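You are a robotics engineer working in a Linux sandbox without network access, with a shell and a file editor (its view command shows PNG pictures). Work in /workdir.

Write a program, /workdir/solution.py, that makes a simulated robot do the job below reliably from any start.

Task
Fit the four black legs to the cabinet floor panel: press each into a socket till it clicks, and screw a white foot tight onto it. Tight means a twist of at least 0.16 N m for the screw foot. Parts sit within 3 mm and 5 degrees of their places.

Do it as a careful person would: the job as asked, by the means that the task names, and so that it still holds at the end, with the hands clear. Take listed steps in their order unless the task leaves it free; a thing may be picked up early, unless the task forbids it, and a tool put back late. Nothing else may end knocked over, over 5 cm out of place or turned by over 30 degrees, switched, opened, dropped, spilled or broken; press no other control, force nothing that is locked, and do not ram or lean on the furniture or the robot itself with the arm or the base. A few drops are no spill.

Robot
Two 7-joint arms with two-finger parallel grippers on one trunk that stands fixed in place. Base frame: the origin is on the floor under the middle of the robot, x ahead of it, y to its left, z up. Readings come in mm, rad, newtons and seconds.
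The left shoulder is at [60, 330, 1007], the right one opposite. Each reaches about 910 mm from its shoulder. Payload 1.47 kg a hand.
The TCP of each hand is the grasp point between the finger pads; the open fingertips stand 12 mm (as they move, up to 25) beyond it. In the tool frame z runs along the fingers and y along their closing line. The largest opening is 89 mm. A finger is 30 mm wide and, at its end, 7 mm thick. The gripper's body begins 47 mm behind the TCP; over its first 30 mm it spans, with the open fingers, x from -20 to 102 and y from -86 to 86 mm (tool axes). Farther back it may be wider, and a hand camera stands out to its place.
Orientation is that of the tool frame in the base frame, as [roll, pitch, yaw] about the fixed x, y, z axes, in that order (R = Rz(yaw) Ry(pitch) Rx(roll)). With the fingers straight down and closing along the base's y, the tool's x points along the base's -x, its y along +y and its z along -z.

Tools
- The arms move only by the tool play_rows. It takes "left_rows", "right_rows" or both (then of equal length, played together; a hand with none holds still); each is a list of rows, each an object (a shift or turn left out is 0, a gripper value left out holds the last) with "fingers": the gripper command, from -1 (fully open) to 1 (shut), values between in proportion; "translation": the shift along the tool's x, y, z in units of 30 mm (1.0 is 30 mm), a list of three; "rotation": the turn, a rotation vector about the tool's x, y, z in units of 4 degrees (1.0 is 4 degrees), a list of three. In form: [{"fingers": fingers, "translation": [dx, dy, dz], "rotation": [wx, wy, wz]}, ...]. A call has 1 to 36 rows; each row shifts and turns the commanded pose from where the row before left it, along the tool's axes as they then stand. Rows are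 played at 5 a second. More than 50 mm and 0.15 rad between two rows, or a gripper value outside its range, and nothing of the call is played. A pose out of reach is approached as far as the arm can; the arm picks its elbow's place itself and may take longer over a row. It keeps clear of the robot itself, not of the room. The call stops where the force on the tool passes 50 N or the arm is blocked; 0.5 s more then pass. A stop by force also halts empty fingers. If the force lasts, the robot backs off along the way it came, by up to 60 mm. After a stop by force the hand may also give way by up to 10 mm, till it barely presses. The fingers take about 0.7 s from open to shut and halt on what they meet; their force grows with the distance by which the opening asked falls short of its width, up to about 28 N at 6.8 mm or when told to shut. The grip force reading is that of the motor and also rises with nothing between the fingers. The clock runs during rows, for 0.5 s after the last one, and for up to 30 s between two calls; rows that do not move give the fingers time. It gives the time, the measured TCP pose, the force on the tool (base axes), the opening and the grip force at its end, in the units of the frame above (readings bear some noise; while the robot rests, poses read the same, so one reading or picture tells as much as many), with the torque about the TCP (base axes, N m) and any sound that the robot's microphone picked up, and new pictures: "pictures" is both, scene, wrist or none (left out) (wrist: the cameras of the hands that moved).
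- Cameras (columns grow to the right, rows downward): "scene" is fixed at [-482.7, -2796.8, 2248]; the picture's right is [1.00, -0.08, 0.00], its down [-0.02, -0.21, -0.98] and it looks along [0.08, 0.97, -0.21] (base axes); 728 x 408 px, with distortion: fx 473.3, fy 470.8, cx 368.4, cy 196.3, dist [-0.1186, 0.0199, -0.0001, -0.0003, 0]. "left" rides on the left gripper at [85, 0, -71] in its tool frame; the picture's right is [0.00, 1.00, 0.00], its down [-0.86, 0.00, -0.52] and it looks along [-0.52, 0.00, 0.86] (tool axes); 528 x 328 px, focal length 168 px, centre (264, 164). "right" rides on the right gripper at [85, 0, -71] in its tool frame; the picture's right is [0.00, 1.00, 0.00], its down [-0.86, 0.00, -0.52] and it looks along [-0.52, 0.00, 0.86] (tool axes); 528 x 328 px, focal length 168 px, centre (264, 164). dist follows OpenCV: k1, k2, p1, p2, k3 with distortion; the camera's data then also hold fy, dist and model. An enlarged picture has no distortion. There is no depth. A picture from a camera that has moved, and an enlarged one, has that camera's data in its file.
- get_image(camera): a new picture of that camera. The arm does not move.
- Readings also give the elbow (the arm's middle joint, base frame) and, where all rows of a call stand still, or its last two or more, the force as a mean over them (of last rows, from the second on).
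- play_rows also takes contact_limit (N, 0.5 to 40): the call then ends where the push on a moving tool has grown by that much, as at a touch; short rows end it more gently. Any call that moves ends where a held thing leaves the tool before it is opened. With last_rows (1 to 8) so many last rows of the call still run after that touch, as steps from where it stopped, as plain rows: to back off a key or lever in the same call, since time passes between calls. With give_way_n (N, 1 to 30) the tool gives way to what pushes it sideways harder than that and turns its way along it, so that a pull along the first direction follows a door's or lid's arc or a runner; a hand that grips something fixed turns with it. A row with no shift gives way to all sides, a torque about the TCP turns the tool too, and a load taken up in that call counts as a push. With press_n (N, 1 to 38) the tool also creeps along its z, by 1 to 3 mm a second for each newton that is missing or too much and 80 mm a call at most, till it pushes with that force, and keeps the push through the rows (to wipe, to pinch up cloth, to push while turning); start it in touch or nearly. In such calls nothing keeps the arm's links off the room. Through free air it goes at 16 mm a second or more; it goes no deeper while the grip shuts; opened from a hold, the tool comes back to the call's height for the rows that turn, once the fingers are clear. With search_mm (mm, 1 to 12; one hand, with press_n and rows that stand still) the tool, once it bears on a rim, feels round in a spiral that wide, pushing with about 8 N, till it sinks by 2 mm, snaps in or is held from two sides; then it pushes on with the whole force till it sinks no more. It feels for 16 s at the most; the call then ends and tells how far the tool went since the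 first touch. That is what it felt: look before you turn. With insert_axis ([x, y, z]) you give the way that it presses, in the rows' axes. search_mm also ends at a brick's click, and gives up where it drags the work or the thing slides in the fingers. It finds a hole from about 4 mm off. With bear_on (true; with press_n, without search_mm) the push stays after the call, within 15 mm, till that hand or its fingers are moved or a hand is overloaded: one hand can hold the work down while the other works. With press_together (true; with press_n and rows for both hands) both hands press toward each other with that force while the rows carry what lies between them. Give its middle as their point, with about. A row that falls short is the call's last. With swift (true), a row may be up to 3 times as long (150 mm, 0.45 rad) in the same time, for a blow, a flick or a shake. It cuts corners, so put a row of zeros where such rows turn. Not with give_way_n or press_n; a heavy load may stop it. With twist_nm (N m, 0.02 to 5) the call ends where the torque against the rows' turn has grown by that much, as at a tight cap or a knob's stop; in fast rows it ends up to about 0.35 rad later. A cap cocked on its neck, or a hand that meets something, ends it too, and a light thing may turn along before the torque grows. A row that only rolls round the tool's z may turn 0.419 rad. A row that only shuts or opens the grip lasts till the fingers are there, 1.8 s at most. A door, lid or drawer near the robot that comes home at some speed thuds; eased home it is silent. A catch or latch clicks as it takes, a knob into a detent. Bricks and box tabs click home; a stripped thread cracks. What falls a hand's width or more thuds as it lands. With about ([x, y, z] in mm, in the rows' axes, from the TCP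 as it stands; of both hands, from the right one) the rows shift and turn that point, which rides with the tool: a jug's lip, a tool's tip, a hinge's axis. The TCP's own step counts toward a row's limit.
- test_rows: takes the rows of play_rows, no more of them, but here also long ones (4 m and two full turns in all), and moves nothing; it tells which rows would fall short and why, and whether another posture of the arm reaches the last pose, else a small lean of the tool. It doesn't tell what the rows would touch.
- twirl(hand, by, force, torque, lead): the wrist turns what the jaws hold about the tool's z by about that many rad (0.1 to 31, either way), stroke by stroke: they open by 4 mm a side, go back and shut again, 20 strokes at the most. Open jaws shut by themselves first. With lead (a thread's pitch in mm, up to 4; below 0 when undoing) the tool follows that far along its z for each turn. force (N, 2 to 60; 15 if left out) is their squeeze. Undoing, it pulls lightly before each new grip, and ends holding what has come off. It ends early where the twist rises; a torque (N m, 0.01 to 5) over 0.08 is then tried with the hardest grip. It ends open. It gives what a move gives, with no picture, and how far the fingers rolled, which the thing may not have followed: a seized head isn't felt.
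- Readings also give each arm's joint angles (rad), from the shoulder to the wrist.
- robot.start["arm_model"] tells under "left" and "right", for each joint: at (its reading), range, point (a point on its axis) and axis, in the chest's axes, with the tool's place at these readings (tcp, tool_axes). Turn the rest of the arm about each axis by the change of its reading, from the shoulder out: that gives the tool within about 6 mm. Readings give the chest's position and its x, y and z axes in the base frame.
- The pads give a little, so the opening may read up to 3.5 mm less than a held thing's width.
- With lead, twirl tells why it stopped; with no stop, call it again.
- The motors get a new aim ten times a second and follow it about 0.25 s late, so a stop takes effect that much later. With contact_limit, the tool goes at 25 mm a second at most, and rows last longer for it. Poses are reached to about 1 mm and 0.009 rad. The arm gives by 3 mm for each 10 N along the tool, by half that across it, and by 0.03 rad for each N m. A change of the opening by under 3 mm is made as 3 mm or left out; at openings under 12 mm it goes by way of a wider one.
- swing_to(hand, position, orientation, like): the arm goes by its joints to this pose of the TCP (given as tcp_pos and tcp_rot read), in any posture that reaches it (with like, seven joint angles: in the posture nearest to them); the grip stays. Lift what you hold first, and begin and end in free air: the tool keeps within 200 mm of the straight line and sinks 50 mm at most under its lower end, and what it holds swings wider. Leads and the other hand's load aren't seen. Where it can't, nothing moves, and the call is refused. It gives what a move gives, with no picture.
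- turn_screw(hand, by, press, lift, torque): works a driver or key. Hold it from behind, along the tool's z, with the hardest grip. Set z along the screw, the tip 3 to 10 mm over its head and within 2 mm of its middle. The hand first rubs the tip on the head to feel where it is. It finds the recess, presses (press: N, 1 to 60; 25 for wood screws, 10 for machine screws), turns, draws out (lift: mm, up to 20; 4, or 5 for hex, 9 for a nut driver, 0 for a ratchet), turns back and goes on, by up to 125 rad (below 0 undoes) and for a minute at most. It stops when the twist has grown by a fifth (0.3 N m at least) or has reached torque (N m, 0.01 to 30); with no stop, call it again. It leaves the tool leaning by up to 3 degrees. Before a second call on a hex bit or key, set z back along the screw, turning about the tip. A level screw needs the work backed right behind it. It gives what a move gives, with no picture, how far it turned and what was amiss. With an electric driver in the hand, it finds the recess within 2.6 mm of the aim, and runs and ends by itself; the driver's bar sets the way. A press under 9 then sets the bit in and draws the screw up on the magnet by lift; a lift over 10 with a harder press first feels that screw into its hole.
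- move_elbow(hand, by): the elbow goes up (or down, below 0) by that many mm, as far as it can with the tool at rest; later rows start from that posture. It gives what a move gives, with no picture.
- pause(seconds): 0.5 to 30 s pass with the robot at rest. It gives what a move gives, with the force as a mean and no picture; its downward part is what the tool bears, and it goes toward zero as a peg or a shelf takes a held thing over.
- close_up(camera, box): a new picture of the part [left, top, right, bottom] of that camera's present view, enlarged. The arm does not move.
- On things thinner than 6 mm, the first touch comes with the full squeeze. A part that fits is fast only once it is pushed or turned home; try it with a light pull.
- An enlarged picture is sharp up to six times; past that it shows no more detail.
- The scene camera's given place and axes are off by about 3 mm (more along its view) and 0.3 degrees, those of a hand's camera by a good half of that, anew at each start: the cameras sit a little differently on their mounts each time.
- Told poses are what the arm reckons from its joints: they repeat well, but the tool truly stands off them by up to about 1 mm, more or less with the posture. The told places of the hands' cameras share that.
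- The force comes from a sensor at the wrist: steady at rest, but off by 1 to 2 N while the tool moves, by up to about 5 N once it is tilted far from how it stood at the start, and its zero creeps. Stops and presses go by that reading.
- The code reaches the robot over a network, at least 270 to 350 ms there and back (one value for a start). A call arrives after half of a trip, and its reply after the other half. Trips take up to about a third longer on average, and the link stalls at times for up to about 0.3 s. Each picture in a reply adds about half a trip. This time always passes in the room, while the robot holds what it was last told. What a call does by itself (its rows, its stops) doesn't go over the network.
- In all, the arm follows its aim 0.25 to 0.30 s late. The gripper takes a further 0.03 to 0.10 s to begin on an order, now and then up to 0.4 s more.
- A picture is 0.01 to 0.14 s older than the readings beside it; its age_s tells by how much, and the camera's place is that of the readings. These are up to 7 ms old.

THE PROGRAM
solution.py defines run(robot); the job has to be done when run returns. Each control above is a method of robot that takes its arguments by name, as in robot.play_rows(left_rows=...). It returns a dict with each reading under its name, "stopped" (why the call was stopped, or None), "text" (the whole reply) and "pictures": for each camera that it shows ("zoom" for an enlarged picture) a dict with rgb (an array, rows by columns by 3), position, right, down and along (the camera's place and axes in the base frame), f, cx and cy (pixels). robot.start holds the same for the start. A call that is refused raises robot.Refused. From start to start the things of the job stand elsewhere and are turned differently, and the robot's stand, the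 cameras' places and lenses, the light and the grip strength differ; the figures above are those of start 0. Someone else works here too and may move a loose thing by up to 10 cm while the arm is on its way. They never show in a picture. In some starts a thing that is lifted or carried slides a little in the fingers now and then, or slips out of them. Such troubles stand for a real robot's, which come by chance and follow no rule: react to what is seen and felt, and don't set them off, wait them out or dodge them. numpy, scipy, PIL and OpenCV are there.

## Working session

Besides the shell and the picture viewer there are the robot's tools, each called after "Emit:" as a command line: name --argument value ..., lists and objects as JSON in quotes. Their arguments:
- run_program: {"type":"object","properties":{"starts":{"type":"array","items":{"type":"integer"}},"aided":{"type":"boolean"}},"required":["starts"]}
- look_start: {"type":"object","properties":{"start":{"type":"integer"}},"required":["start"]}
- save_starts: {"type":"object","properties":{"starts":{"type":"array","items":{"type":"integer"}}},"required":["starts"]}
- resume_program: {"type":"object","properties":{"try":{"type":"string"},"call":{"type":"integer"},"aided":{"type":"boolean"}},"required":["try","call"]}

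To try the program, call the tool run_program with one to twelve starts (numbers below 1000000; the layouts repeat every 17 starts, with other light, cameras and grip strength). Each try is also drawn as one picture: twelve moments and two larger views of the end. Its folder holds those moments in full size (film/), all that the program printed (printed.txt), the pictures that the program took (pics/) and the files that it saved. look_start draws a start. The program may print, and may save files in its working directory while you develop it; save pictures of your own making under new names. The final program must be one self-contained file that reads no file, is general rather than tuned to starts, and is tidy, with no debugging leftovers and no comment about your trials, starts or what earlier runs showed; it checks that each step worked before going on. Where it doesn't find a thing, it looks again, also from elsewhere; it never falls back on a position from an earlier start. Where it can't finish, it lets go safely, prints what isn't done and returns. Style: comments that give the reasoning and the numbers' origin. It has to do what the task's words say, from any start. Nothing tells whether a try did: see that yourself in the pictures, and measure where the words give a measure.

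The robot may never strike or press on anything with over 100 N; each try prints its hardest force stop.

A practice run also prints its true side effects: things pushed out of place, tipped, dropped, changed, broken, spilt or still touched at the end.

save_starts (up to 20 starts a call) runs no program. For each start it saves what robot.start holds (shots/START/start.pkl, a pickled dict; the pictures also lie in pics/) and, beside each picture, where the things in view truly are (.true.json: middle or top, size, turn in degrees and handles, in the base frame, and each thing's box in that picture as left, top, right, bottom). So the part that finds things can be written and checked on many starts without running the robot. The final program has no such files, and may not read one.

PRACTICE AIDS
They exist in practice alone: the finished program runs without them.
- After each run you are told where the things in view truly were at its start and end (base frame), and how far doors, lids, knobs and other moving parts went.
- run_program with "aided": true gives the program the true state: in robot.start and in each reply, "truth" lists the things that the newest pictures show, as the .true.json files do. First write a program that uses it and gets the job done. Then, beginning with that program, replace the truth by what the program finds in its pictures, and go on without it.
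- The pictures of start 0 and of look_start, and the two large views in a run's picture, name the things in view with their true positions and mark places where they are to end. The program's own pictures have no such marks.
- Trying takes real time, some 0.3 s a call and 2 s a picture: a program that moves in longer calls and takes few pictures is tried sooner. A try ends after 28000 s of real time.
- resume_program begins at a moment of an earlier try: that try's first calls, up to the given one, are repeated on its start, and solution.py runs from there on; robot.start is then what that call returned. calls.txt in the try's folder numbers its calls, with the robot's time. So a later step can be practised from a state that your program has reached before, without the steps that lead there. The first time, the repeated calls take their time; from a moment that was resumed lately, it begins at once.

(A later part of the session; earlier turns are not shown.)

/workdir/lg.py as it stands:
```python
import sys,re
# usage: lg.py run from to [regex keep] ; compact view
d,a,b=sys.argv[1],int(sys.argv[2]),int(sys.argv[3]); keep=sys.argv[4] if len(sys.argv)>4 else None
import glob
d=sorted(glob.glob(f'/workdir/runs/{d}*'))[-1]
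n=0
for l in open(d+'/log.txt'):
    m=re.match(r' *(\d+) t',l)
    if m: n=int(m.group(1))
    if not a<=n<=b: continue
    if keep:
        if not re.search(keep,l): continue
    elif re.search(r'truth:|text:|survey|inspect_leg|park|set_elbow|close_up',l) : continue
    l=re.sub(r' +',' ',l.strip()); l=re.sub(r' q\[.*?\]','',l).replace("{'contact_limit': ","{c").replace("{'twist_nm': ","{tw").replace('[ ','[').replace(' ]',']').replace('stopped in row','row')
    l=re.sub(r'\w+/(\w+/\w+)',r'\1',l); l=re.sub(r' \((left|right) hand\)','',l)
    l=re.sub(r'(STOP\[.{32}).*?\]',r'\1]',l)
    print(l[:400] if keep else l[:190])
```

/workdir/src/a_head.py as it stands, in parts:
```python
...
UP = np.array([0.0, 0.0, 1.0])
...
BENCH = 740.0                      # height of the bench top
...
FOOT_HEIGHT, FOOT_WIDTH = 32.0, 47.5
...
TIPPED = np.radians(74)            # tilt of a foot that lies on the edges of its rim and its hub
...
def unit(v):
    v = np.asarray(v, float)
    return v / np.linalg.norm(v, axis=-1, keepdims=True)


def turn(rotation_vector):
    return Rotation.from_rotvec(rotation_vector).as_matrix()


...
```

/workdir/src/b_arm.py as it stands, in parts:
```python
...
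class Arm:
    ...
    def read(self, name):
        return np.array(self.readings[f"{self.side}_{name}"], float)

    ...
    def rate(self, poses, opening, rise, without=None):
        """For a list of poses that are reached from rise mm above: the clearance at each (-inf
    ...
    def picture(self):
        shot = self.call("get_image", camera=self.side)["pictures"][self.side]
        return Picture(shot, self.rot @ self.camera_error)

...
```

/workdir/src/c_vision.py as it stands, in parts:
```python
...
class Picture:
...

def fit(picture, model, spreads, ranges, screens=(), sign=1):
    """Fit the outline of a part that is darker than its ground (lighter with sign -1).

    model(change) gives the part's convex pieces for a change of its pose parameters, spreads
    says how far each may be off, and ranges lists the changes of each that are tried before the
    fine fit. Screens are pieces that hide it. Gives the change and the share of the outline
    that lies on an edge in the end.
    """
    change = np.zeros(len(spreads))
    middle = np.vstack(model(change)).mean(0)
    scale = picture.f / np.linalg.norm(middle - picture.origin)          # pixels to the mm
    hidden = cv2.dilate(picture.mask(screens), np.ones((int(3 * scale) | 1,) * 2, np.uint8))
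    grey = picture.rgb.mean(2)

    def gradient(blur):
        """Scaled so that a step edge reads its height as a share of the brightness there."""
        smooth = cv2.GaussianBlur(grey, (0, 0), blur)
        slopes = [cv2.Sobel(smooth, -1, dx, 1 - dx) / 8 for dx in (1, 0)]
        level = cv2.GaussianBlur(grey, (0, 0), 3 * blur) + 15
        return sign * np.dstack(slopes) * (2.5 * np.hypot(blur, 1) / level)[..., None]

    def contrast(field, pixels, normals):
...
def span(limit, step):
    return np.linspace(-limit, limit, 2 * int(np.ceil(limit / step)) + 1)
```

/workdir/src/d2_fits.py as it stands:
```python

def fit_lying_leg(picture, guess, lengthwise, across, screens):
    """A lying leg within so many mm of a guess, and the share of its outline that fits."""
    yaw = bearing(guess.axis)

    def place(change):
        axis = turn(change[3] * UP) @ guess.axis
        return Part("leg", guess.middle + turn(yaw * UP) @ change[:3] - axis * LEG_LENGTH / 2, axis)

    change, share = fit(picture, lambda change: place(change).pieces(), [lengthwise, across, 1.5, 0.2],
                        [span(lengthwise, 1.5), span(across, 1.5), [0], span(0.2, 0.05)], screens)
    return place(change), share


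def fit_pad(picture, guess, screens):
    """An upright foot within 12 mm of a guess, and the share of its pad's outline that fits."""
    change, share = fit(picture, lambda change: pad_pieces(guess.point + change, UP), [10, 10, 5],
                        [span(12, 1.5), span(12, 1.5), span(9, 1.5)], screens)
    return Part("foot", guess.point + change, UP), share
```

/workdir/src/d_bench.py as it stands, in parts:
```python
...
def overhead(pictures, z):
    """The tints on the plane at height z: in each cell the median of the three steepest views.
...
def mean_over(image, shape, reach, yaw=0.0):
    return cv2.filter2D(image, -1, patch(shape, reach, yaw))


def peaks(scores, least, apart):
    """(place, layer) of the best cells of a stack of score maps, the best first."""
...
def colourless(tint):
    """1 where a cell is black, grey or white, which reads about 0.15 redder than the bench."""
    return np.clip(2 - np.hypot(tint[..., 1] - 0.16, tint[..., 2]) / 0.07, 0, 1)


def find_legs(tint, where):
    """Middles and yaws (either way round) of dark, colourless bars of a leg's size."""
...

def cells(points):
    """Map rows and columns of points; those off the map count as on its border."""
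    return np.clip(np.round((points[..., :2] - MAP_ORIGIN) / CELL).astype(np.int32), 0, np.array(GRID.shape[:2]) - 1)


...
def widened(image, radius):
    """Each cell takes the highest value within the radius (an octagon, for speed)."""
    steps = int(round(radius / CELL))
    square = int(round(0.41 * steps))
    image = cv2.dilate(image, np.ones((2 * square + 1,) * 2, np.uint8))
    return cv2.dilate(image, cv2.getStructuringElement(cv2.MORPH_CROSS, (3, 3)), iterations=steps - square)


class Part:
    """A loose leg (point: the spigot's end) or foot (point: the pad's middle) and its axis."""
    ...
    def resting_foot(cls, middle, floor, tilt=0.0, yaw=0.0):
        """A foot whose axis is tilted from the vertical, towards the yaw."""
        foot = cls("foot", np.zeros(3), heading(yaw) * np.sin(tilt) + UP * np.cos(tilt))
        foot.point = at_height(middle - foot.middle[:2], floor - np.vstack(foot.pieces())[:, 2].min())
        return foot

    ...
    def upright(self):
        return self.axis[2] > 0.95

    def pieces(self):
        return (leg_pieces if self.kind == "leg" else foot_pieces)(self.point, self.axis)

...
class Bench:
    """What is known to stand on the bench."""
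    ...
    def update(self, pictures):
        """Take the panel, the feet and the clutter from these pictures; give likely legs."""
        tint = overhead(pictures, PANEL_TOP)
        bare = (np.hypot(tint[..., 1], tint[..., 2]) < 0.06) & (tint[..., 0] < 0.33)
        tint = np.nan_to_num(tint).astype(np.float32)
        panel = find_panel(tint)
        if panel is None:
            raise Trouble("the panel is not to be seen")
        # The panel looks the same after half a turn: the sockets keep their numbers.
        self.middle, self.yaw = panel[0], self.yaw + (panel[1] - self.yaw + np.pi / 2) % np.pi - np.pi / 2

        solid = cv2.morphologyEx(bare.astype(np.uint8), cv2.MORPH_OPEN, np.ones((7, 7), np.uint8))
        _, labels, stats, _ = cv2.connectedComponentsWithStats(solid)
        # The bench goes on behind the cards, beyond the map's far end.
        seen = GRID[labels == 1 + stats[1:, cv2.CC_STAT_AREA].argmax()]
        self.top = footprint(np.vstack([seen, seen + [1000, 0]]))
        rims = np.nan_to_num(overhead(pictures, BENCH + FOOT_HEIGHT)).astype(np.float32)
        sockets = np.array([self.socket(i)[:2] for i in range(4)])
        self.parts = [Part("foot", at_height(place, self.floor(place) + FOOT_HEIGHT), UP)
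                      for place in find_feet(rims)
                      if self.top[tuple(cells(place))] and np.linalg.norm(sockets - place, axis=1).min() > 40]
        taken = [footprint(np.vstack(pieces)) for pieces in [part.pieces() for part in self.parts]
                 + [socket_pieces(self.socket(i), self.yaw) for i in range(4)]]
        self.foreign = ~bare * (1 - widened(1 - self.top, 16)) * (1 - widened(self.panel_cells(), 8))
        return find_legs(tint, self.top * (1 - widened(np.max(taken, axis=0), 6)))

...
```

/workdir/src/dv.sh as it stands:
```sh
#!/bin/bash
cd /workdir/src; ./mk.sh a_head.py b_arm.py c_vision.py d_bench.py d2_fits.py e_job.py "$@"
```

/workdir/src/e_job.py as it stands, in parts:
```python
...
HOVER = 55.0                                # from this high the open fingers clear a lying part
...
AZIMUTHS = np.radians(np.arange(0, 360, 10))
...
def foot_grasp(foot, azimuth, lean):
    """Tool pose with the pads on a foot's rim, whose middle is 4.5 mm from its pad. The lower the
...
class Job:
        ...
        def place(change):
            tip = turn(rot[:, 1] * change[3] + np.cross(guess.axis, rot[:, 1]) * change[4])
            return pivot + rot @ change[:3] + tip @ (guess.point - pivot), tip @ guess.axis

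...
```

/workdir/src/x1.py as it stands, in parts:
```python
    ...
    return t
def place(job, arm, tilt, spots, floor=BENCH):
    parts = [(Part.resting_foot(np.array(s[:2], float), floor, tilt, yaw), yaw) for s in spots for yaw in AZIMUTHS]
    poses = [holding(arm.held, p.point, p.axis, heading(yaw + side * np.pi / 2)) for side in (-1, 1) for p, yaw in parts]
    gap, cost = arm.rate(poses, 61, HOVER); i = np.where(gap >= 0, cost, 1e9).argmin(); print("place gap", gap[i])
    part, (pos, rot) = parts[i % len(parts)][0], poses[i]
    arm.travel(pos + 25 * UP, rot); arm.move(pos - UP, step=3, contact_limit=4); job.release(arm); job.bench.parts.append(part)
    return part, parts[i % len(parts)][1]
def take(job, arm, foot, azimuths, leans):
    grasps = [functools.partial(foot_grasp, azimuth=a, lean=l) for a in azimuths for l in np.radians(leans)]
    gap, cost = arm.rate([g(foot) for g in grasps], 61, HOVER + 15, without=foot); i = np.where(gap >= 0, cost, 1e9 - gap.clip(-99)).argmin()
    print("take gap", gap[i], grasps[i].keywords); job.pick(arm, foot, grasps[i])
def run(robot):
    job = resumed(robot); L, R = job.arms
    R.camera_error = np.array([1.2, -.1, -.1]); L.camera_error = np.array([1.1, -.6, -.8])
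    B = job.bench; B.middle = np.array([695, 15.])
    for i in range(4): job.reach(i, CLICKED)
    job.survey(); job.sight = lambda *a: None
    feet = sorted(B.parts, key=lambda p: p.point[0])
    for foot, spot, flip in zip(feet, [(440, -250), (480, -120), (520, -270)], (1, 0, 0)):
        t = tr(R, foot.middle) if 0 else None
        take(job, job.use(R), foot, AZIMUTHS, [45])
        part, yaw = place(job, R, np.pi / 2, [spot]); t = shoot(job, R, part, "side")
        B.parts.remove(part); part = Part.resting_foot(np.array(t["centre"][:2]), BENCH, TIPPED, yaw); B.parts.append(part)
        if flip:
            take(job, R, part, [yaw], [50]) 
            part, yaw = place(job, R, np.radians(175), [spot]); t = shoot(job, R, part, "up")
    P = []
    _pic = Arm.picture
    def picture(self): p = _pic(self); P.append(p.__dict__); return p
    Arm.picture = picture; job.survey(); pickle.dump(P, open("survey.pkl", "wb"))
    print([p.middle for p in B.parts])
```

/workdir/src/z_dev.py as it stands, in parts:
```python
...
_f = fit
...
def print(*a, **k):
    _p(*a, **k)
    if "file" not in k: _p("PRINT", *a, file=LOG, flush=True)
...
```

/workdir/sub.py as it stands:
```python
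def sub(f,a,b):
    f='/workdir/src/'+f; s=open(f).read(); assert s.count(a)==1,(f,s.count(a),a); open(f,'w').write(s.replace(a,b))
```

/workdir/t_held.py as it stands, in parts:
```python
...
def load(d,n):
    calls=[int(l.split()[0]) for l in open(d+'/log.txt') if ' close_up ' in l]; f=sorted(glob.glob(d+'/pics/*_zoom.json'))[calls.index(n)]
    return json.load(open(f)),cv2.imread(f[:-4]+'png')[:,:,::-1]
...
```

```bash
cd /workdir; cat t_world.py | head -40; python3 lg.py 026_start16 24 49 | cut -c1-170 | tail -22
```

```text
import pickle,sys,time
src=''.join(open('src/'+f).read() for f in('a_head.py','b_arm.py','c_vision.py','d_bench.py','d2_fits.py','e_job.py')); exec(src)
np.set_printoptions(precision=2,suppress=True,linewidth=170)
W={}; ims=[]
for s in range(17):
    g=pickle.load(open(f'data/g{s}.pkl','rb')); B=Bench(); likely=B.update([Picture(p) for p in g['survey']]); legs=[]
    for z in g['look']:
        t=z['of']; P=Picture(z); c=np.array(t['centre'])
        if t['name']=='cabinet leg':
            i=np.argmin([np.linalg.norm(p-c[:2]) for p,_ in likely]); p,y=likely[i]
            r=sorted((fit_lying_leg(P,Part.lying_leg(p,y+f,BENCH),32,10,[]) for f in(0,np.pi)),key=lambda r:-r[1]); legs.append(r[0][0])
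    B.parts+=legs; B.map_clutter(); W[s]=B
    h=B.heights(); im=cv2.cvtColor(np.clip((h-735)*.8+B.top*40,0,255).astype('u1'),cv2.COLOR_GRAY2BGR)
    for t in g['truth']:
        if t['name'] in('cabinet leg','screw foot'): continue
        R=turn(np.radians(t['yaw'])*UP); c=np.array(t['centre']); sx,sy=np.array(t['size'][:2])/2
        pts=c+np.array([[-sx,-sy,0],[sx,-sy,0],[sx,sy,0],[-sx,sy,0]])@R.T
        cv2.polylines(im,[np.ascontiguousarray(cells(pts)[:,::-1])],True,(0,0,255))
    ims.append(im[::-1,::-1][0:460,60:600])
pickle.dump({s:B.__dict__|{'parts':[p.__dict__ for p in B.parts]} for s,B in W.items()},open('data/worlds.pkl','wb'))
ims.append(0*ims[0])
cv2.imwrite('pics/m.png',cv2.resize(np.vstack([np.hstack(ims[k:k+6]) for k in(0,6,12)]),None,fx=.55,fy=.55,interpolation=cv2.INTER_AREA))
30 t536 r release/grip 1 p[457.6 -249.3 771.5] lean45 az0 F[0. -1. 1.5] Tz-0.12 w64.0
31 t541 r look_at/travel 19 p[375.9 -263.5 924.6] lean14 az11 F[0. 0.2 0.1] Tz-0.02 w64.0
32 t0 r shoot/tr get_image p[375.9 -263.5 924.6] lean14 az11 F[0. 0.2 0.1] Tz-0.02 w64.0
PRINT side [440. -250. 764.] [1. 0. 0.] [433.0, -246.0, 761.0] 74
PRINT take gap -inf {'azimuth': np.float64(0.0), 'lean': np.float64(0.8726646259971648)}
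34 t543 r pick/grip 1 p[375.9 -263.6 924.3] lean14 az11 F[0.3 0. 0.3] Tz-0.01 w61.1
35 t552 r pick/travel 36 p[438.8 -249.3 834.2] lean51 az-1 F[0.5 0.8 -1.] Tz-0.10 w61.1
36 t553 r pick/travel 1 p[434.7 -246.7 833.4] lean50 az0 F[0.6 0.9 -1.] Tz-0.11 w61.1
37 t554 r travel/move_elbow move_elbow {'by': 150} p[434.7 -246.6 833.4] lean50 az0 F[0.8 0.8 -0.9] Tz-0.09 w61.1
38 t556 r travel/feel 2 {c8} p[435.1 -245.3 826.8] lean50 az0 F[0.7 1.1 -1.] Tz-0.12 w61.1
39 t557 r take/pick 1 p[434.9 -245.5 816.9] lean50 az0 F[0.7 0.8 -1.] Tz-0.09 w61.1
40 t559 r pick/feel 9 {c8} p[435.2 -244.9 772.3] lean50 az0 F[0.9 0.9 -1.] Tz-0.11 w61.1
41 t561 r pick/grip 1 p[435.2 -245.4 772.] lean50 az0 F[0.6 1. -1.1] Tz-0.13 w46.8
42 t563 r take/pick 2 p[435. -245.7 797.1] lean50 az0 F[0.7 0.7 -1.] Tz-0.08 w46.8
PRINT place gap -34.77088728663989
43 t571 r place/travel 36 p[450.4 -270.5 814.4] lean49 az1 F[0.4 -0.7 1.7] Tz-0.12 w46.8
44 t572 r place/travel 2 p[450.1 -249.8 841.2] lean51 az0 F[-0.8 -1.1 1.1] Tz-0.15 w46.8
45 t576 r travel/feel 13 {c8} p[451.2 -250. 776.9] lean51 az-0 F[0. -1.2 1.2] Tz-0.16 w46.8
46 t577 r place 9 {c4} p[451.1 -249.9 773.6] lean51 az-0 F[-0.1 -1.3 1.5] Tz-0.16 w46.8 STOP[row 3: the force on the tool cha]
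47 t578 r release/grip 1 p[451.2 -249.9 773.6] lean51 az-0 F[-0.2 -1.1 1.9] Tz-0.13 w63.7
48 t583 r look_at/travel 19 p[376. -262.5 919.] lean14 az12 F[0.2 0.3 0.1] Tz-0.03 w63.7
49 t0 r shoot/tr get_image p[376. -262.5 919.] lean14 az12 F[0.2 0.3 0.1] Tz-0.03 w63.7
```

```bash
cd /workdir; python3 - <<'E'
from sub import sub
sub('x1.py','''    for foot, spot, flip in zip(feet, [(440, -250), (480, -120), (520, -270)], (1, 0, 0)):''','''    for foot, spot, flip in zip(feet, [(520, -275), (500, -150), (610, -250)], (1, 0, 0)):''')
sub('x1.py','AZIMUTHS, [45])','AZIMUTHS, [50])')
sub('x1.py','place(job, R, np.pi / 2, [spot])','place(job, R, TIPPED, [spot])')
sub('x1.py','np.radians(175)','np.radians(146)')
sub('x1.py','[yaw], [50]','[yaw, yaw + np.pi], [50] if np.cos(yaw) > -2 else []')
sub('x1.py','take(job, R, part, [yaw, yaw + np.pi], [50] if np.cos(yaw) > -2 else []) ','take(job, R, part, [yaw], [50])')
sub('x1.py','''def place(job, arm, tilt, spots, floor=BENCH):
    parts = [(Part.resting_foot(np.array(s[:2], float), floor, tilt, yaw), yaw) for s in spots for yaw in AZIMUTHS]''','''def place(job, arm, tilt, spots, floor=BENCH, yaws=AZIMUTHS):
    parts = [(Part.resting_foot(np.array(s[:2], float), floor, tilt, yaw), yaw) for s in spots for yaw in yaws]''')
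sub('x1.py','place(job, R, TIPPED, [spot])','place(job, R, TIPPED, [spot], yaws=np.radians([-80, -60, 60, 80]) if flip else AZIMUTHS[::1 if spot[0] < 550 else 7])')
sub('x1.py','print("place gap", gap[i])','print("place gap", gap[i], gap.max()); assert gap[i] >= 0')
sub('x1.py','print("take gap", gap[i], grasps[i].keywords);','print("take gap", gap[i], grasps[i].keywords); assert gap[i] > -20;')
E
cat > t_flip.py <<'E'
import pickle,sys,time
src=''.join(open('src/'+f).read() for f in('a_head.py','b_arm.py','c_vision.py','d_bench.py','d2_fits.py','e_job.py')); exec(src)
np.set_printoptions(precision=0,suppress=True,linewidth=170)
class R: start=pickle.load(open('shots/0/start.pkl','rb')) if __import__('os').path.exists('shots/0/start.pkl') else None
job=Job(R); job.bench.clutter[:]=BENCH; arm=job.arms[1]
for p in ([450,-250],[600,-250],[780,-250]):
  print(p)
  for tilt,name,leans in ((TIPPED,'tipped',(55,50,45,-20,-25,-30)),(0,'upright',(-20,-25,-30,-35)),(np.pi,'upturned',(45,50,55))):
    for lean in leans:
        poses=[]
        for az in AZIMUTHS[::2]:
            yaw=az+np.pi if lean>0 else az
            poses.append(foot_grasp(Part.resting_foot(np.array(p,float),BENCH,tilt,yaw),az,np.radians(lean)))
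        gap,c=arm.rate(poses,61,HOVER); print(f'{name:9}{lean:4}',' '.join(f'{g:3.0f}' if np.isfinite(g) else '  .' for g in gap))
E
python3 t_flip.py
```

```text
[450, -250]
tipped     55   .   .   .   .   .   .   .   .   .   .   .   .   .   .   .   .   .   .
tipped     50   .   .   .   .   .   .   .   .   .   .   .   .   .   .   .   .   .   .
tipped     45   .   .   .   .   8   .   .   .   .   .   .   .   .   .   .   8   .   .
tipped    -20  11  11  11  11  11  11  11  11   .   .   .   .  11  11  11  11  11  11
tipped    -25  10  10  10  10  10  10  10  10   .   .   .   .  10  10  10  10  10  10
tipped    -30   9   9   9   9   9   9   9   9   .   .   .   .   9   9   9   9   9   9
upright   -20  11  11  11  11  11  11  11  11   .   .   .   .  11  11  11  11  11  11
upright   -25  10  10  10  10  10  10  10  10   .   .   .   .  10  10  10  10  10  10
upright   -30   9   9   9   9   9   9   9   9   .   .   .   .   9   9   9   9   9   9
upright   -35   9   9   9   9   9   9   9   9   9   .   .   .   9   9   9   9   9   9
upturned   45   .   .   .   .   .   .   .   .   .   .   .   .   .   .   .   4   .   .
upturned   50   .   .   .   .   .   .   .   .   .   .   .   .   .   .   .   .   .   .
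upturned   55   .   .   .   .   .   .   .   .   .   .   .   .   .   .   .   .   .   .
[600, -250]
tipped     55   .   .   .   7   7   7   7   .   .   .   .   .   .   7   7   7   7   .
tipped     50   .   .   .   7   7   7   7   .   .   .   .   .   7   7   7   7   7   .
tipped     45   .   .   8   8   8   8   8   8   .   .   .   .   8   8   8   8   8   .
tipped    -20  11  11  11  11  11  11  11  11   .   .   .   .  11  11  11  11  11  11
tipped    -25  10  10  10  10  10  10  10  10   .   .   .   .  10  10  10  10  10  10
tipped    -30   9   9   9   9   9   9   9   9   .   .   .   .   9   9   9   9   9   9
upright   -20  11  11  11  11  11  11  11  11   .   .   .   .  11  11  11  11  11  11
upright   -25  10  10  10  10  10  10  10  10   .   .   .   .  10  10  10  10  10  10
upright   -30   9   9   9   9   9   9   9   9   .   .   .   .   9   9   9   9   9   9
upright   -35   9   9   9   9   9   9   9   9   .   .   .   9   9   9   9   9   9   9
upturned   45   .   .   4   4   4   4   4   4   .   .   .   .   4   4   4   4   4   .
upturned   50   .   .   .   4   4   4   4   4   .   .   .   .   4   4   4   4   4   .
upturned   55   .   .   .   4   4   4   4   .   .   .   .   .   .   4   4   4   4   .
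[780, -250]
tipped     55   .   .   7   7   7   .   .   .   .   .   .   .   .   .   .   7   7   7
tipped     50   .   .   7   7   7   .   .   .   .   .   .   .   .   .   .   7   7   7
tipped     45   .   .   8   8   8   .   .   .   .   .   .   .   .   .   .   8   8   8
tipped    -20   .   .   .   .   .   .  11  11  11   .   .  11  11  11   .   .   .   .
tipped    -25   .   .   .   .   .   .  10  10  10   .   .  10  10  10   .   .   .   .
tipped    -30   .   .   .   .   .   .   9   9   9   .   .   9   9   9   .   .   .   .
upright   -20   .   .   .   .   .   .  11  11  11   .   .  11  11  11   .   .   .   .
upright   -25   .   .   .   .   .   .  10  10  10   .   .  10  10  10   .   .   .   .
upright   -30   .   .   .   .   .   .   9   9   9   .   .   9   9   9   .   .   .   .
upright   -35   .   .   .   .   .   .   9   9   9   .   .   9   9   9   .   .   .   .
upturned   45   .   .   4   4   4   .   .   .   .   .   .   .   .   .   .   4   4   4
upturned   50   .   .   4   4   4   .   .   .   .   .   .   .   .   .   .   4   4   4
upturned   55   .   .   4   4   4   .   .   .   .   .   .   .   .   .   .   4   4   4
```

```bash
cd /workdir; python3 - <<'E'
from sub import sub
sub('x1.py','AZIMUTHS, [50])','AZIMUTHS, [40])')
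sub('x1.py','[yaw], [50]','[yaw], [40]')
E
src/dv.sh z_dev.py z_res.py x1.py
```

```text
(no output)
```

Emit:
resume_program --try "023_start16" --call 234 --aided true

```text
start 16: the program ran to its end; ended at 682 s after 91 calls; force stops 0; side effects: none; picture: runs/027_start16/film.png
truly, at the start (base frame, mm): cabinet leg middle [512.0, 189.0, 757.0], turned -169.0 degrees; cabinet leg middle [655.0, 232.0, 757.0], turned -71.0 degrees; cabinet leg middle [518.0, 327.0, 757.0], turned -112.0 degrees; cabinet leg middle [818.0, 273.0, 757.0], turned -128.0 degrees; screw foot middle [600.0, -197.0, 756.0], turned 3.0 degrees; screw foot middle [683.0, -233.0, 756.0], turned -5.0 degrees; screw foot middle [778.0, -222.0, 756.0], turned -69.0 degrees; screw foot middle [519.0, -275.0, 756.0], turned -148.0 degrees; blue pipe stub middle [630.0, 395.0, 780.0], turned -90.0 degrees; red pipe stub middle [680.0, 395.0, 780.0], turned -90.0 degrees; blue pipe stub middle [630.0, 445.0, 780.0], turned -90.0 degrees; red pipe stub middle [680.0, 445.0, 780.0], turned -90.0 degrees; pipe block middle [655.0, 445.0, 752.0], turned -90.0 degrees; blue pipe stub middle [630.0, 495.0, 780.0], turned -90.0 degrees; pressure gauge middle [750.0, 405.0, 757.0], turned -90.0 degrees; red pipe stub middle [680.0, 495.0, 780.0], turned -90.0 degrees
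truly, at the end (base frame, mm): cabinet leg middle [633.0, -95.0, 809.0], turned 100.0 degrees; cabinet leg middle [757.0, 125.0, 809.0], turned -134.0 degrees; cabinet leg middle [757.0, -95.0, 809.0], turned 107.0 degrees; screw foot middle [504.0, -153.0, 761.0], turned -34.0 degrees; screw foot middle [613.0, -249.0, 761.0], turned -178.0 degrees; screw foot middle [778.0, -222.0, 756.0], turned -69.0 degrees; screw foot middle [536.0, -278.0, 756.0], turned -127.0 degrees
take gap 8.187938725535219 {'azimuth': np.float64(4.537856055185257), 'lean': np.float64(0.6981317007977318)}
place gap 5.788680143435499 5.788680143435499
side [ 520.  -275.   761.1] [ 0.5 -0.8  0.3] [523.0, -274.0, 761.0] 74
take gap 8.062765301707373 {'azimuth': np.float64(-1.0471975511965976), 'lean': np.float64(0.6981317007977318)}
place gap 0.9858016043824591 1.0022866675324167
up [ 520.  -275.   765.8] [ 0.6  0.1 -0.8] [536.0, -278.0, 756.0] 180
take gap 8.187938725535219 {'azimuth': np.float64(1.9198621771937625), 'lean': np.float64(0.6981317007977318)}
place gap 6.213749750787542 6.213749750787542
side [ 500.  -150.   761.1] [0.5 0.8 0.3] [504.0, -153.0, 761.0] 73
take gap 8.187938725535219 {'azimuth': np.float64(1.9198621771937625), 'lean': np.float64(0.6981317007977318)}
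place gap 4.771414340313527 4.771414340313527
side [ 610.  -250.   761.1] [ 0.2 -0.9  0.3] [613.0, -249.0, 761.0] 74
[array([ 780., -222.,  756.])]
```

```bash
cd /workdir; mkdir -p data/odd; cp runs/027_start16/shots.pkl data/odd/shots16.pkl; cp runs/027_start16/survey.pkl data/odd/survey16.pkl; cat > lib.py <<'E'
import pickle,sys,time,glob
exec(''.join(open('/workdir/src/'+f).read() for f in('a_head.py','b_arm.py','c_vision.py','d_bench.py','d2_fits.py','e_job.py')))
np.set_printoptions(precision=2,suppress=True,linewidth=170)
def P(d):
    p=Picture.__new__(Picture); p.__dict__=d; return p
def bgr(p): return np.ascontiguousarray(p.rgb[:,:,::-1].astype('u1'))
E
cat > t1.py <<'E'
exec(open('lib.py').read())
S=pickle.load(open('data/odd/shots16.pkl','rb')); V=[P(d) for d in pickle.load(open('data/odd/survey16.pkl','rb'))]
ims=[bgr(P(s['pic'])) for s in S]; print(ims[0].shape)
top=np.vstack([np.hstack(ims[:2]),np.hstack(ims[2:4])])
t=np.nan_to_num(overhead(V,BENCH+22))[120:340,150:330]
vis=np.hstack([np.clip(128+t[...,k]*s,0,255) for k,s in((0,150),(1,300),(2,600))]+[255*colourless(t)]).astype('u1')
vis=cv2.resize(cv2.cvtColor(vis,cv2.COLOR_GRAY2BGR),(top.shape[1],int(top.shape[1]*vis.shape[0]/vis.shape[1])))
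cv2.imwrite('pics/m.png',np.vstack([top,vis]))
E
python3 t1.py
```

```text
(328, 528, 3)
```

View /workdir/pics/m.png

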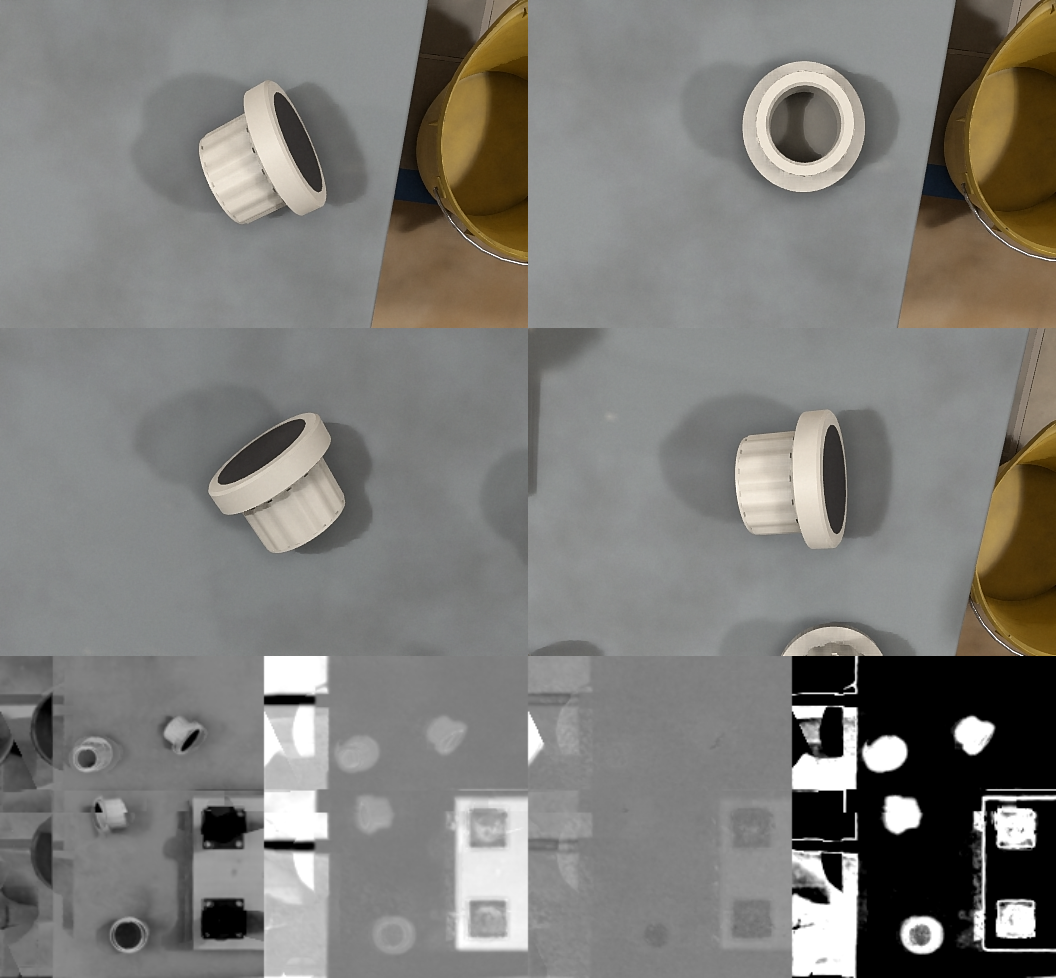

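```bash
cd /workdir; cp -r src src_bak1; python3 - <<'E'
from sub import sub
# vision
sub('c_vision.py','def fit(picture, model, spreads, ranges, screens=(), sign=1):\n    """Fit the outline of a part that is darker than its ground (lighter with sign -1).','def fit(picture, model, spreads, ranges, screens, white=False):\n    """Fit the outline of a part that is darker than its ground, or of a white one.')
sub('c_vision.py','    grey = picture.rgb.mean(2)\n','    # White stands out from the light wood in blue alone.\n    grey, sign = (picture.rgb[..., 2].copy(), -1) if white else (picture.rgb.mean(2), 1)\n')
sub('z_dev.py','def fit(picture, model, spreads, ranges, screens=(), sign=1):\n    change, share = _f(picture, model, spreads, ranges, screens, sign)','def fit(picture, model, spreads, ranges, screens, white=False):\n    change, share = _f(picture, model, spreads, ranges, screens, white)')
sub('d2_fits.py','''def fit_pad(picture, guess, screens):''','''def fit_fallen_foot(picture, guess, screens):
    """A foot that lies about as guessed, and the share of its outline that fits."""
    level = unit(np.cross(guess.axis, UP) + [1e-6, 0, 0])

    def place(change):
        axis = turn(change[3] * UP + change[4] * level) @ guess.axis
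        return Part("foot", guess.middle + change[:3] + axis * FOOT_HEIGHT / 2, axis)

    change, share = fit(picture, lambda change: place(change).pieces(), [10, 10, 3, 0.3, 0.05],
                        [span(15, 1.5), span(15, 1.5), [0], span(0.18, 0.09), [0]], screens, white=True)
    return place(change), share


def fit_pad(picture, guess, screens):''')
sub('d_bench.py','''def cells(points):''','''def find_spots(tint, where):
    """Middles of colourless spots of a foot's size that are not black: feet that lie any way."""
    foot = colourless(tint) * (tint[..., 0] > -0.3) * where
    score = (mean_over(foot, lambda u, v: np.hypot(u, v) < 18, 36)
             - mean_over(foot, lambda u, v: np.abs(np.hypot(u, v) - 32) < 4, 36))
    return [place for place, _ in peaks(score[None], 0.25, 40)]


def cells(points):''')
sub('d_bench.py','''        return find_legs(tint, self.top * (1 - widened(np.max(taken, axis=0), 6)))''','''        open_ground = self.top * (1 - widened(np.max(taken, axis=0), 6))
        return find_legs(tint, open_ground), find_spots(tint, open_ground)''')
sub('d_bench.py','give likely legs."""','give likely legs, and\n        likely feet that are not upright."""')
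E
cat > t1.py <<'E'
exec(open('lib.py').read())
S=pickle.load(open('data/odd/shots16.pkl','rb')); V=[P(d) for d in pickle.load(open('data/odd/survey16.pkl','rb'))]
B=Bench(); print(B.update(V))
for s in S:
    pic=P(s['pic']); c=np.array(s['truth']['centre'][:2])+[6,-7]; t=time.time()
    print(s['truth']['centre'], s['guess']['axis'], 'pad', fit_pad(pic,Part.resting_foot(c,BENCH),[])[1])
    G=[Part.resting_foot(c,BENCH,np.pi)]+[Part.resting_foot(c,BENCH,TIPPED,y) for y in AZIMUTHS[::3]]
    R=[fit_fallen_foot(pic,g,[]) for g in G]; print(np.array([r[1] for r in R])); f,sh=max(R,key=lambda r:r[1]); print('  ',f.middle,f.axis,sh,time.time()-t)
for k in range(17):
    g=pickle.load(open(f'data/g{k}.pkl','rb')); B=Bench(); l,sp=B.update([Picture(p) for p in g['survey']]); print(k,len(l),[p.tolist() for p in sp])
E
python3 t1.py
```

```text
([(array([ 716., -318.]), np.float64(0.0)), (array([ 540., -284.]), np.float64(1.5707963267948966))], [array([ 616., -250.]), array([ 504., -156.]), array([ 528., -262.]), array([858., -78.]), array([850.,  18.]), array([894., 166.]), array([ 888., -252.]), array([848., 158.]), array([590., 738.]), array([ 740., -322.]), array([896.,  52.]), array([898., 500.]), array([ 686., -320.]), array([ 816., -324.]), array([846., 114.]), array([848., -22.]), array([896.,  96.]), array([852.,  58.]), array([592., 572.]), array([898., 640.]), array([ 564., -328.]), array([ 486., -320.]), array([ 852., -176.]), array([900., 698.]), array([ 856., -228.]), array([ 850., -136.]), array([898., 738.]), array([592., 612.]), array([898., 580.]), array([ 526., -314.]), array([754., 412.]), array([896., 540.])])
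[523.0, -274.0, 761.0] [ 0.48 -0.83  0.28] pad 0.20754716981132076
[0.16 0.17 0.33 0.17 0.22 0.38 0.27 0.23 0.36 0.36 0.25 0.95 0.26]
   [ 524.2  -274.34  763.16] [ 0.51 -0.81  0.27] 0.9507042253521126 0.5054600238800049
[536.0, -278.0, 756.0] [ 0.55  0.1  -0.83] pad 0.24778761061946902
[1.   0.33 0.38 0.35 0.33 0.39 0.42 0.42 0.4  0.36 0.35 0.37 0.35]
   [ 536.24 -277.75  757.03] [-0. -0. -1.] 1.0 0.5303494930267334
[504.0, -153.0, 761.0] [0.48 0.83 0.28] pad 0.18867924528301888
[0.14 0.2  0.95 0.96 0.19 0.37 0.36 0.31 0.25 0.41 0.27 0.21 0.38]
   [ 504.77 -153.76  763.09] [0.54 0.79 0.3 ] 0.9577464788732394 0.5126426219940186
[613.0, -249.0, 761.0] [ 0.17 -0.95  0.28] pad 0.19811320754716982
[0.17 0.31 0.3  0.13 0.45 0.28 0.14 0.24 0.33 0.24 0.97 0.97 0.21]
   [ 613.68 -250.14  763.06] [ 0.2  -0.94  0.27] 0.9716312056737588 0.5176475048065186
0 7 [[908.0, 452.0], [698.0, 362.0], [858.0, 598.0], [910.0, -50.0], [848.0, 18.0], [858.0, -222.0], [854.0, -64.0], [912.0, 190.0], [916.0, 0.0], [540.0, 706.0], [912.0, 666.0], [866.0, 738.0], [848.0, 170.0], [860.0, 446.0], [906.0, 626.0], [848.0, 58.0], [908.0, 50.0], [854.0, 698.0], [916.0, 706.0], [808.0, -368.0], [920.0, 516.0], [920.0, 556.0], [926.0, -216.0], [742.0, -372.0], [846.0, 108.0], [578.0, -370.0], [854.0, 492.0], [510.0, -370.0], [850.0, -24.0], [914.0, 94.0], [852.0, 658.0], [924.0, -102.0], [912.0, 146.0], [846.0, -126.0], [700.0, 430.0], [846.0, -166.0], [890.0, -246.0], [850.0, 532.0], [678.0, -376.0]]
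1 6 [[910.0, 460.0], [698.0, 368.0], [858.0, 604.0], [852.0, -42.0], [864.0, 738.0], [916.0, 38.0], [906.0, -26.0], [848.0, 50.0], [542.0, 708.0], [914.0, 218.0], [912.0, 670.0], [854.0, -202.0], [860.0, 450.0], [850.0, 194.0], [916.0, 710.0], [906.0, 630.0], [914.0, -220.0], [854.0, 698.0], [920.0, 516.0], [920.0, 556.0], [692.0, -370.0], [920.0, -76.0], [850.0, 90.0], [808.0, -368.0], [920.0, -180.0], [854.0, 498.0], [512.0, -370.0], [848.0, 154.0], [914.0, 102.0], [576.0, -370.0], [844.0, 10.0], [750.0, -370.0], [914.0, 166.0], [846.0, -96.0], [700.0, 436.0], [850.0, 658.0], [840.0, -142.0], [928.0, 596.0], [850.0, 538.0]]
2 7 [[698.0, 364.0], [910.0, 456.0], [858.0, 598.0], [834.0, -130.0], [912.0, 692.0], [540.0, 706.0], [864.0, 738.0], [838.0, -26.0], [858.0, 448.0], [914.0, 116.0], [918.0, -342.0], [844.0, 108.0], [828.0, -290.0], [910.0, -52.0], [920.0, -262.0], [902.0, 640.0], [814.0, -368.0], [918.0, 560.0], [918.0, 520.0], [922.0, -222.0], [912.0, 738.0], [914.0, -136.0], [852.0, 688.0], [730.0, -370.0], [856.0, -320.0], [914.0, -4.0], [838.0, 62.0], [912.0, -182.0], [914.0, -302.0], [832.0, -66.0], [576.0, -372.0], [838.0, 14.0], [852.0, 494.0], [514.0, -374.0], [914.0, -92.0], [774.0, -370.0], [826.0, -184.0], [820.0, -224.0], [914.0, 64.0], [922.0, 600.0], [846.0, 648.0], [900.0, -378.0], [446.0, -360.0], [848.0, 534.0]]
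3 11 [[908.0, -128.0], [914.0, -76.0], [912.0, 456.0], [858.0, 600.0], [850.0, -126.0], [866.0, 736.0], [854.0, -16.0], [914.0, 4.0], [542.0, 708.0], [914.0, 668.0], [914.0, 120.0], [864.0, 446.0], [860.0, 116.0], [848.0, -284.0], [920.0, -174.0], [906.0, 628.0], [918.0, 708.0], [922.0, 544.0], [854.0, 688.0], [848.0, -56.0], [878.0, -312.0], [924.0, 584.0], [914.0, 70.0], [566.0, -372.0], [922.0, 504.0], [854.0, 68.0], [810.0, -372.0], [916.0, -282.0], [920.0, -36.0], [856.0, 28.0], [854.0, 494.0], [696.0, 364.0], [698.0, -376.0], [754.0, -372.0], [842.0, -184.0], [836.0, -238.0], [514.0, -374.0], [848.0, 648.0], [908.0, -376.0], [848.0, 534.0]]
4 7 [[914.0, 406.0], [860.0, 550.0], [812.0, -134.0], [914.0, 602.0], [814.0, -30.0], [910.0, -280.0], [912.0, -208.0], [544.0, 662.0], [912.0, -360.0], [820.0, 108.0], [912.0, 118.0], [860.0, 398.0], [860.0, 680.0], [918.0, 648.0], [922.0, 456.0], [912.0, -168.0], [812.0, -296.0], [816.0, 10.0], [856.0, 636.0], [922.0, 496.0], [914.0, 704.0], [808.0, -70.0], [816.0, -418.0], [868.0, -140.0], [842.0, -326.0], [870.0, -90.0], [700.0, 384.0], [704.0, -420.0], [912.0, 70.0], [814.0, 50.0], [856.0, 444.0], [912.0, -44.0], [912.0, -2.0], [764.0, -420.0], [912.0, -128.0], [912.0, -88.0], [860.0, 114.0], [926.0, 536.0], [806.0, -190.0], [802.0, -250.0], [860.0, 720.0]]
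5 7 [[698.0, 364.0], [910.0, 452.0], [858.0, 598.0], [832.0, -236.0], [838.0, -78.0], [542.0, 706.0], [838.0, 12.0], [864.0, 738.0], [914.0, 176.0], [918.0, -274.0], [914.0, 694.0], [914.0, 0.0], [848.0, 158.0], [860.0, 446.0], [914.0, 654.0], [920.0, 516.0], [920.0, 560.0], [688.0, -370.0], [808.0, -370.0], [914.0, -68.0], [854.0, 688.0], [842.0, 54.0], [914.0, -118.0], [914.0, 736.0], [842.0, 116.0], [750.0, -370.0], [854.0, 494.0], [922.0, -186.0], [698.0, 430.0], [912.0, 48.0], [834.0, -38.0], [914.0, 96.0], [914.0, -230.0], [576.0, -370.0], [916.0, 614.0], [914.0, 136.0], [822.0, -186.0], [830.0, -130.0], [846.0, 648.0], [536.0, -370.0], [850.0, 540.0]]
6 6 [[700.0, 362.0], [914.0, 448.0], [830.0, -198.0], [824.0, -34.0], [862.0, 594.0], [916.0, -216.0], [920.0, -144.0], [920.0, -98.0], [916.0, 662.0], [818.0, 52.0], [544.0, 704.0], [870.0, 738.0], [820.0, 200.0], [862.0, 446.0], [908.0, 622.0], [924.0, 558.0], [922.0, 518.0], [820.0, 94.0], [816.0, -368.0], [692.0, -370.0], [856.0, 700.0], [920.0, 702.0], [576.0, -368.0], [918.0, -58.0], [916.0, 244.0], [872.0, -22.0], [916.0, 196.0], [516.0, -370.0], [916.0, -18.0], [856.0, 490.0], [820.0, 134.0], [768.0, -368.0], [854.0, 660.0], [880.0, 224.0], [884.0, 40.0], [916.0, 106.0], [916.0, 64.0], [814.0, -130.0], [916.0, 146.0], [816.0, 12.0], [814.0, -90.0], [920.0, 22.0]]
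7 6 [[914.0, 404.0], [862.0, 390.0], [858.0, 546.0], [818.0, -44.0], [914.0, -250.0], [824.0, 46.0], [912.0, 212.0], [698.0, 310.0], [912.0, 606.0], [808.0, -208.0], [838.0, 188.0], [540.0, 654.0], [910.0, -146.0], [920.0, 498.0], [912.0, -106.0], [920.0, 458.0], [858.0, 674.0], [916.0, 646.0], [910.0, -186.0], [830.0, 90.0], [904.0, 566.0], [816.0, -416.0], [852.0, 632.0], [914.0, -66.0], [846.0, -228.0], [686.0, -418.0], [830.0, 146.0], [912.0, 698.0], [868.0, -34.0], [854.0, 442.0], [892.0, 34.0], [914.0, 82.0], [816.0, 6.0], [766.0, -418.0], [914.0, 172.0], [808.0, -100.0], [914.0, -26.0], [726.0, -418.0], [914.0, 128.0], [692.0, 738.0], [802.0, -140.0], [554.0, -416.0]]
8 7 [[696.0, 312.0], [916.0, -296.0], [910.0, 404.0], [858.0, 546.0], [824.0, -94.0], [860.0, 390.0], [910.0, 162.0], [820.0, 140.0], [908.0, 604.0], [820.0, 6.0], [828.0, -254.0], [918.0, -218.0], [540.0, 656.0], [918.0, -178.0], [858.0, 676.0], [688.0, -418.0], [912.0, 644.0], [912.0, -94.0], [918.0, 478.0], [808.0, -422.0], [852.0, 634.0], [902.0, 564.0], [918.0, 522.0], [820.0, 46.0], [908.0, 700.0], [918.0, -138.0], [816.0, -34.0], [752.0, -420.0], [852.0, 440.0], [912.0, -54.0], [816.0, 96.0], [912.0, 0.0], [904.0, -256.0], [912.0, 96.0], [872.0, -90.0], [912.0, 40.0], [814.0, -172.0], [870.0, 154.0], [816.0, -214.0], [566.0, -416.0], [846.0, 594.0], [858.0, -282.0], [698.0, 378.0], [846.0, 482.0]]
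9 9 [[826.0, 46.0], [818.0, -118.0], [862.0, 702.0], [836.0, 146.0], [910.0, 558.0], [910.0, 312.0], [914.0, -126.0], [806.0, -278.0], [864.0, 548.0], [842.0, 186.0], [910.0, 148.0], [586.0, -276.0], [914.0, 106.0], [854.0, 278.0], [908.0, -26.0], [730.0, -276.0], [908.0, -66.0], [826.0, 106.0], [916.0, 16.0], [846.0, 230.0], [506.0, -278.0], [908.0, 738.0], [700.0, 468.0], [922.0, 632.0], [858.0, 598.0], [914.0, 188.0], [922.0, 672.0], [916.0, 264.0], [886.0, 76.0], [690.0, -276.0], [804.0, -50.0], [880.0, 34.0], [810.0, -8.0], [858.0, -122.0], [922.0, 56.0], [852.0, 640.0]]
10 6 [[698.0, 314.0], [862.0, 392.0], [914.0, 404.0], [860.0, 548.0], [818.0, -212.0], [912.0, 54.0], [914.0, 608.0], [542.0, 660.0], [800.0, -122.0], [860.0, 676.0], [788.0, 26.0], [918.0, 648.0], [906.0, 568.0], [796.0, -78.0], [806.0, -416.0], [688.0, -416.0], [922.0, 452.0], [922.0, 500.0], [856.0, 636.0], [912.0, -236.0], [844.0, -368.0], [920.0, -316.0], [916.0, -370.0], [914.0, 700.0], [918.0, -276.0], [872.0, -228.0], [742.0, -416.0], [802.0, -162.0], [854.0, 442.0], [830.0, -320.0], [852.0, 44.0], [912.0, -62.0], [912.0, -22.0], [868.0, -188.0], [912.0, -196.0], [912.0, -156.0], [912.0, -116.0], [870.0, -138.0], [822.0, -280.0], [788.0, -38.0], [850.0, 596.0], [558.0, -418.0]]
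11 7 [[916.0, -220.0], [910.0, 452.0], [834.0, -26.0], [858.0, 594.0], [826.0, -194.0], [542.0, 700.0], [914.0, 224.0], [836.0, 60.0], [918.0, -144.0], [700.0, 358.0], [912.0, 660.0], [912.0, 52.0], [848.0, 200.0], [920.0, 554.0], [920.0, 512.0], [860.0, 444.0], [858.0, 722.0], [810.0, -370.0], [922.0, -80.0], [698.0, -370.0], [914.0, 700.0], [518.0, -372.0], [840.0, 104.0], [574.0, -370.0], [912.0, 12.0], [852.0, 682.0], [904.0, 620.0], [754.0, -370.0], [842.0, 160.0], [884.0, -18.0], [828.0, 20.0], [852.0, 490.0], [916.0, 96.0], [916.0, 170.0], [700.0, 426.0], [922.0, -32.0], [818.0, -142.0], [822.0, -86.0], [900.0, 738.0], [846.0, 642.0]]
12 8 [[912.0, 454.0], [864.0, 598.0], [818.0, -160.0], [870.0, 738.0], [836.0, -362.0], [822.0, -56.0], [912.0, -318.0], [546.0, 708.0], [916.0, 662.0], [916.0, 82.0], [916.0, -244.0], [864.0, 450.0], [834.0, 78.0], [702.0, 364.0], [826.0, -12.0], [920.0, 702.0], [722.0, -366.0], [910.0, 622.0], [924.0, 560.0], [924.0, 516.0], [858.0, 688.0], [916.0, -204.0], [816.0, -96.0], [806.0, -314.0], [876.0, -122.0], [904.0, -360.0], [870.0, -174.0], [824.0, 28.0], [578.0, -372.0], [858.0, 494.0], [916.0, -70.0], [704.0, 432.0], [508.0, -374.0], [916.0, 42.0], [916.0, -164.0], [916.0, -2.0], [786.0, -370.0], [802.0, -258.0], [874.0, 86.0], [916.0, -124.0], [804.0, -218.0], [684.0, -380.0], [852.0, 648.0]]
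13 11 [[828.0, 2.0], [914.0, -172.0], [916.0, 554.0], [828.0, 94.0], [858.0, 704.0], [918.0, -84.0], [826.0, -158.0], [916.0, -128.0], [916.0, 284.0], [810.0, -276.0], [920.0, -44.0], [834.0, 234.0], [830.0, 134.0], [866.0, -168.0], [586.0, -274.0], [542.0, 628.0], [854.0, 558.0], [734.0, -276.0], [830.0, 194.0], [906.0, 98.0], [916.0, 228.0], [922.0, 684.0], [882.0, 8.0], [912.0, 58.0], [824.0, 54.0], [856.0, 602.0], [916.0, 174.0], [548.0, 688.0], [882.0, 262.0], [916.0, 738.0], [922.0, 4.0], [814.0, -76.0], [918.0, 594.0], [814.0, -116.0], [508.0, -276.0], [686.0, -270.0], [922.0, 644.0], [850.0, 644.0]]
14 4 [[698.0, 314.0], [912.0, 400.0], [858.0, 546.0], [910.0, -364.0], [864.0, 390.0], [838.0, -44.0], [832.0, -136.0], [540.0, 660.0], [912.0, 608.0], [908.0, -52.0], [820.0, -302.0], [912.0, 92.0], [844.0, 90.0], [920.0, -294.0], [912.0, -156.0], [860.0, 678.0], [904.0, 568.0], [838.0, -2.0], [916.0, 648.0], [918.0, -254.0], [906.0, -102.0], [812.0, -416.0], [696.0, -412.0], [920.0, 490.0], [920.0, 450.0], [852.0, 632.0], [838.0, 40.0], [912.0, 700.0], [912.0, -12.0], [910.0, -202.0], [862.0, -344.0], [924.0, 530.0], [852.0, 440.0], [830.0, -84.0], [816.0, -262.0], [818.0, -222.0], [828.0, -176.0], [912.0, 50.0], [752.0, -420.0], [528.0, -416.0], [694.0, 738.0], [698.0, 380.0], [858.0, 720.0]]
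15 9 [[910.0, 454.0], [862.0, 598.0], [914.0, -200.0], [918.0, -148.0], [700.0, 364.0], [858.0, -182.0], [858.0, -86.0], [868.0, 738.0], [916.0, 666.0], [914.0, 58.0], [546.0, 708.0], [862.0, 450.0], [862.0, 52.0], [910.0, 626.0], [916.0, -56.0], [686.0, -366.0], [868.0, -358.0], [806.0, -366.0], [860.0, -46.0], [514.0, -368.0], [922.0, 514.0], [856.0, 686.0], [922.0, 558.0], [914.0, 0.0], [576.0, -366.0], [760.0, -366.0], [922.0, -244.0], [860.0, -6.0], [920.0, 706.0], [852.0, -126.0], [856.0, 494.0], [924.0, -100.0], [844.0, -284.0], [846.0, -324.0], [844.0, -244.0], [850.0, 646.0]]
16 9 [[912.0, 650.0], [914.0, 496.0], [860.0, -78.0], [916.0, -20.0], [852.0, 12.0], [914.0, -68.0], [916.0, 176.0], [848.0, 156.0], [868.0, -236.0], [904.0, 734.0], [854.0, 52.0], [526.0, -320.0], [900.0, -260.0], [912.0, 58.0], [846.0, 114.0], [578.0, -322.0], [700.0, -324.0], [828.0, -322.0], [908.0, 544.0], [762.0, -322.0], [916.0, 112.0], [850.0, -28.0], [930.0, -114.0], [852.0, -134.0], [854.0, -174.0], [900.0, 694.0], [900.0, 584.0]]
```

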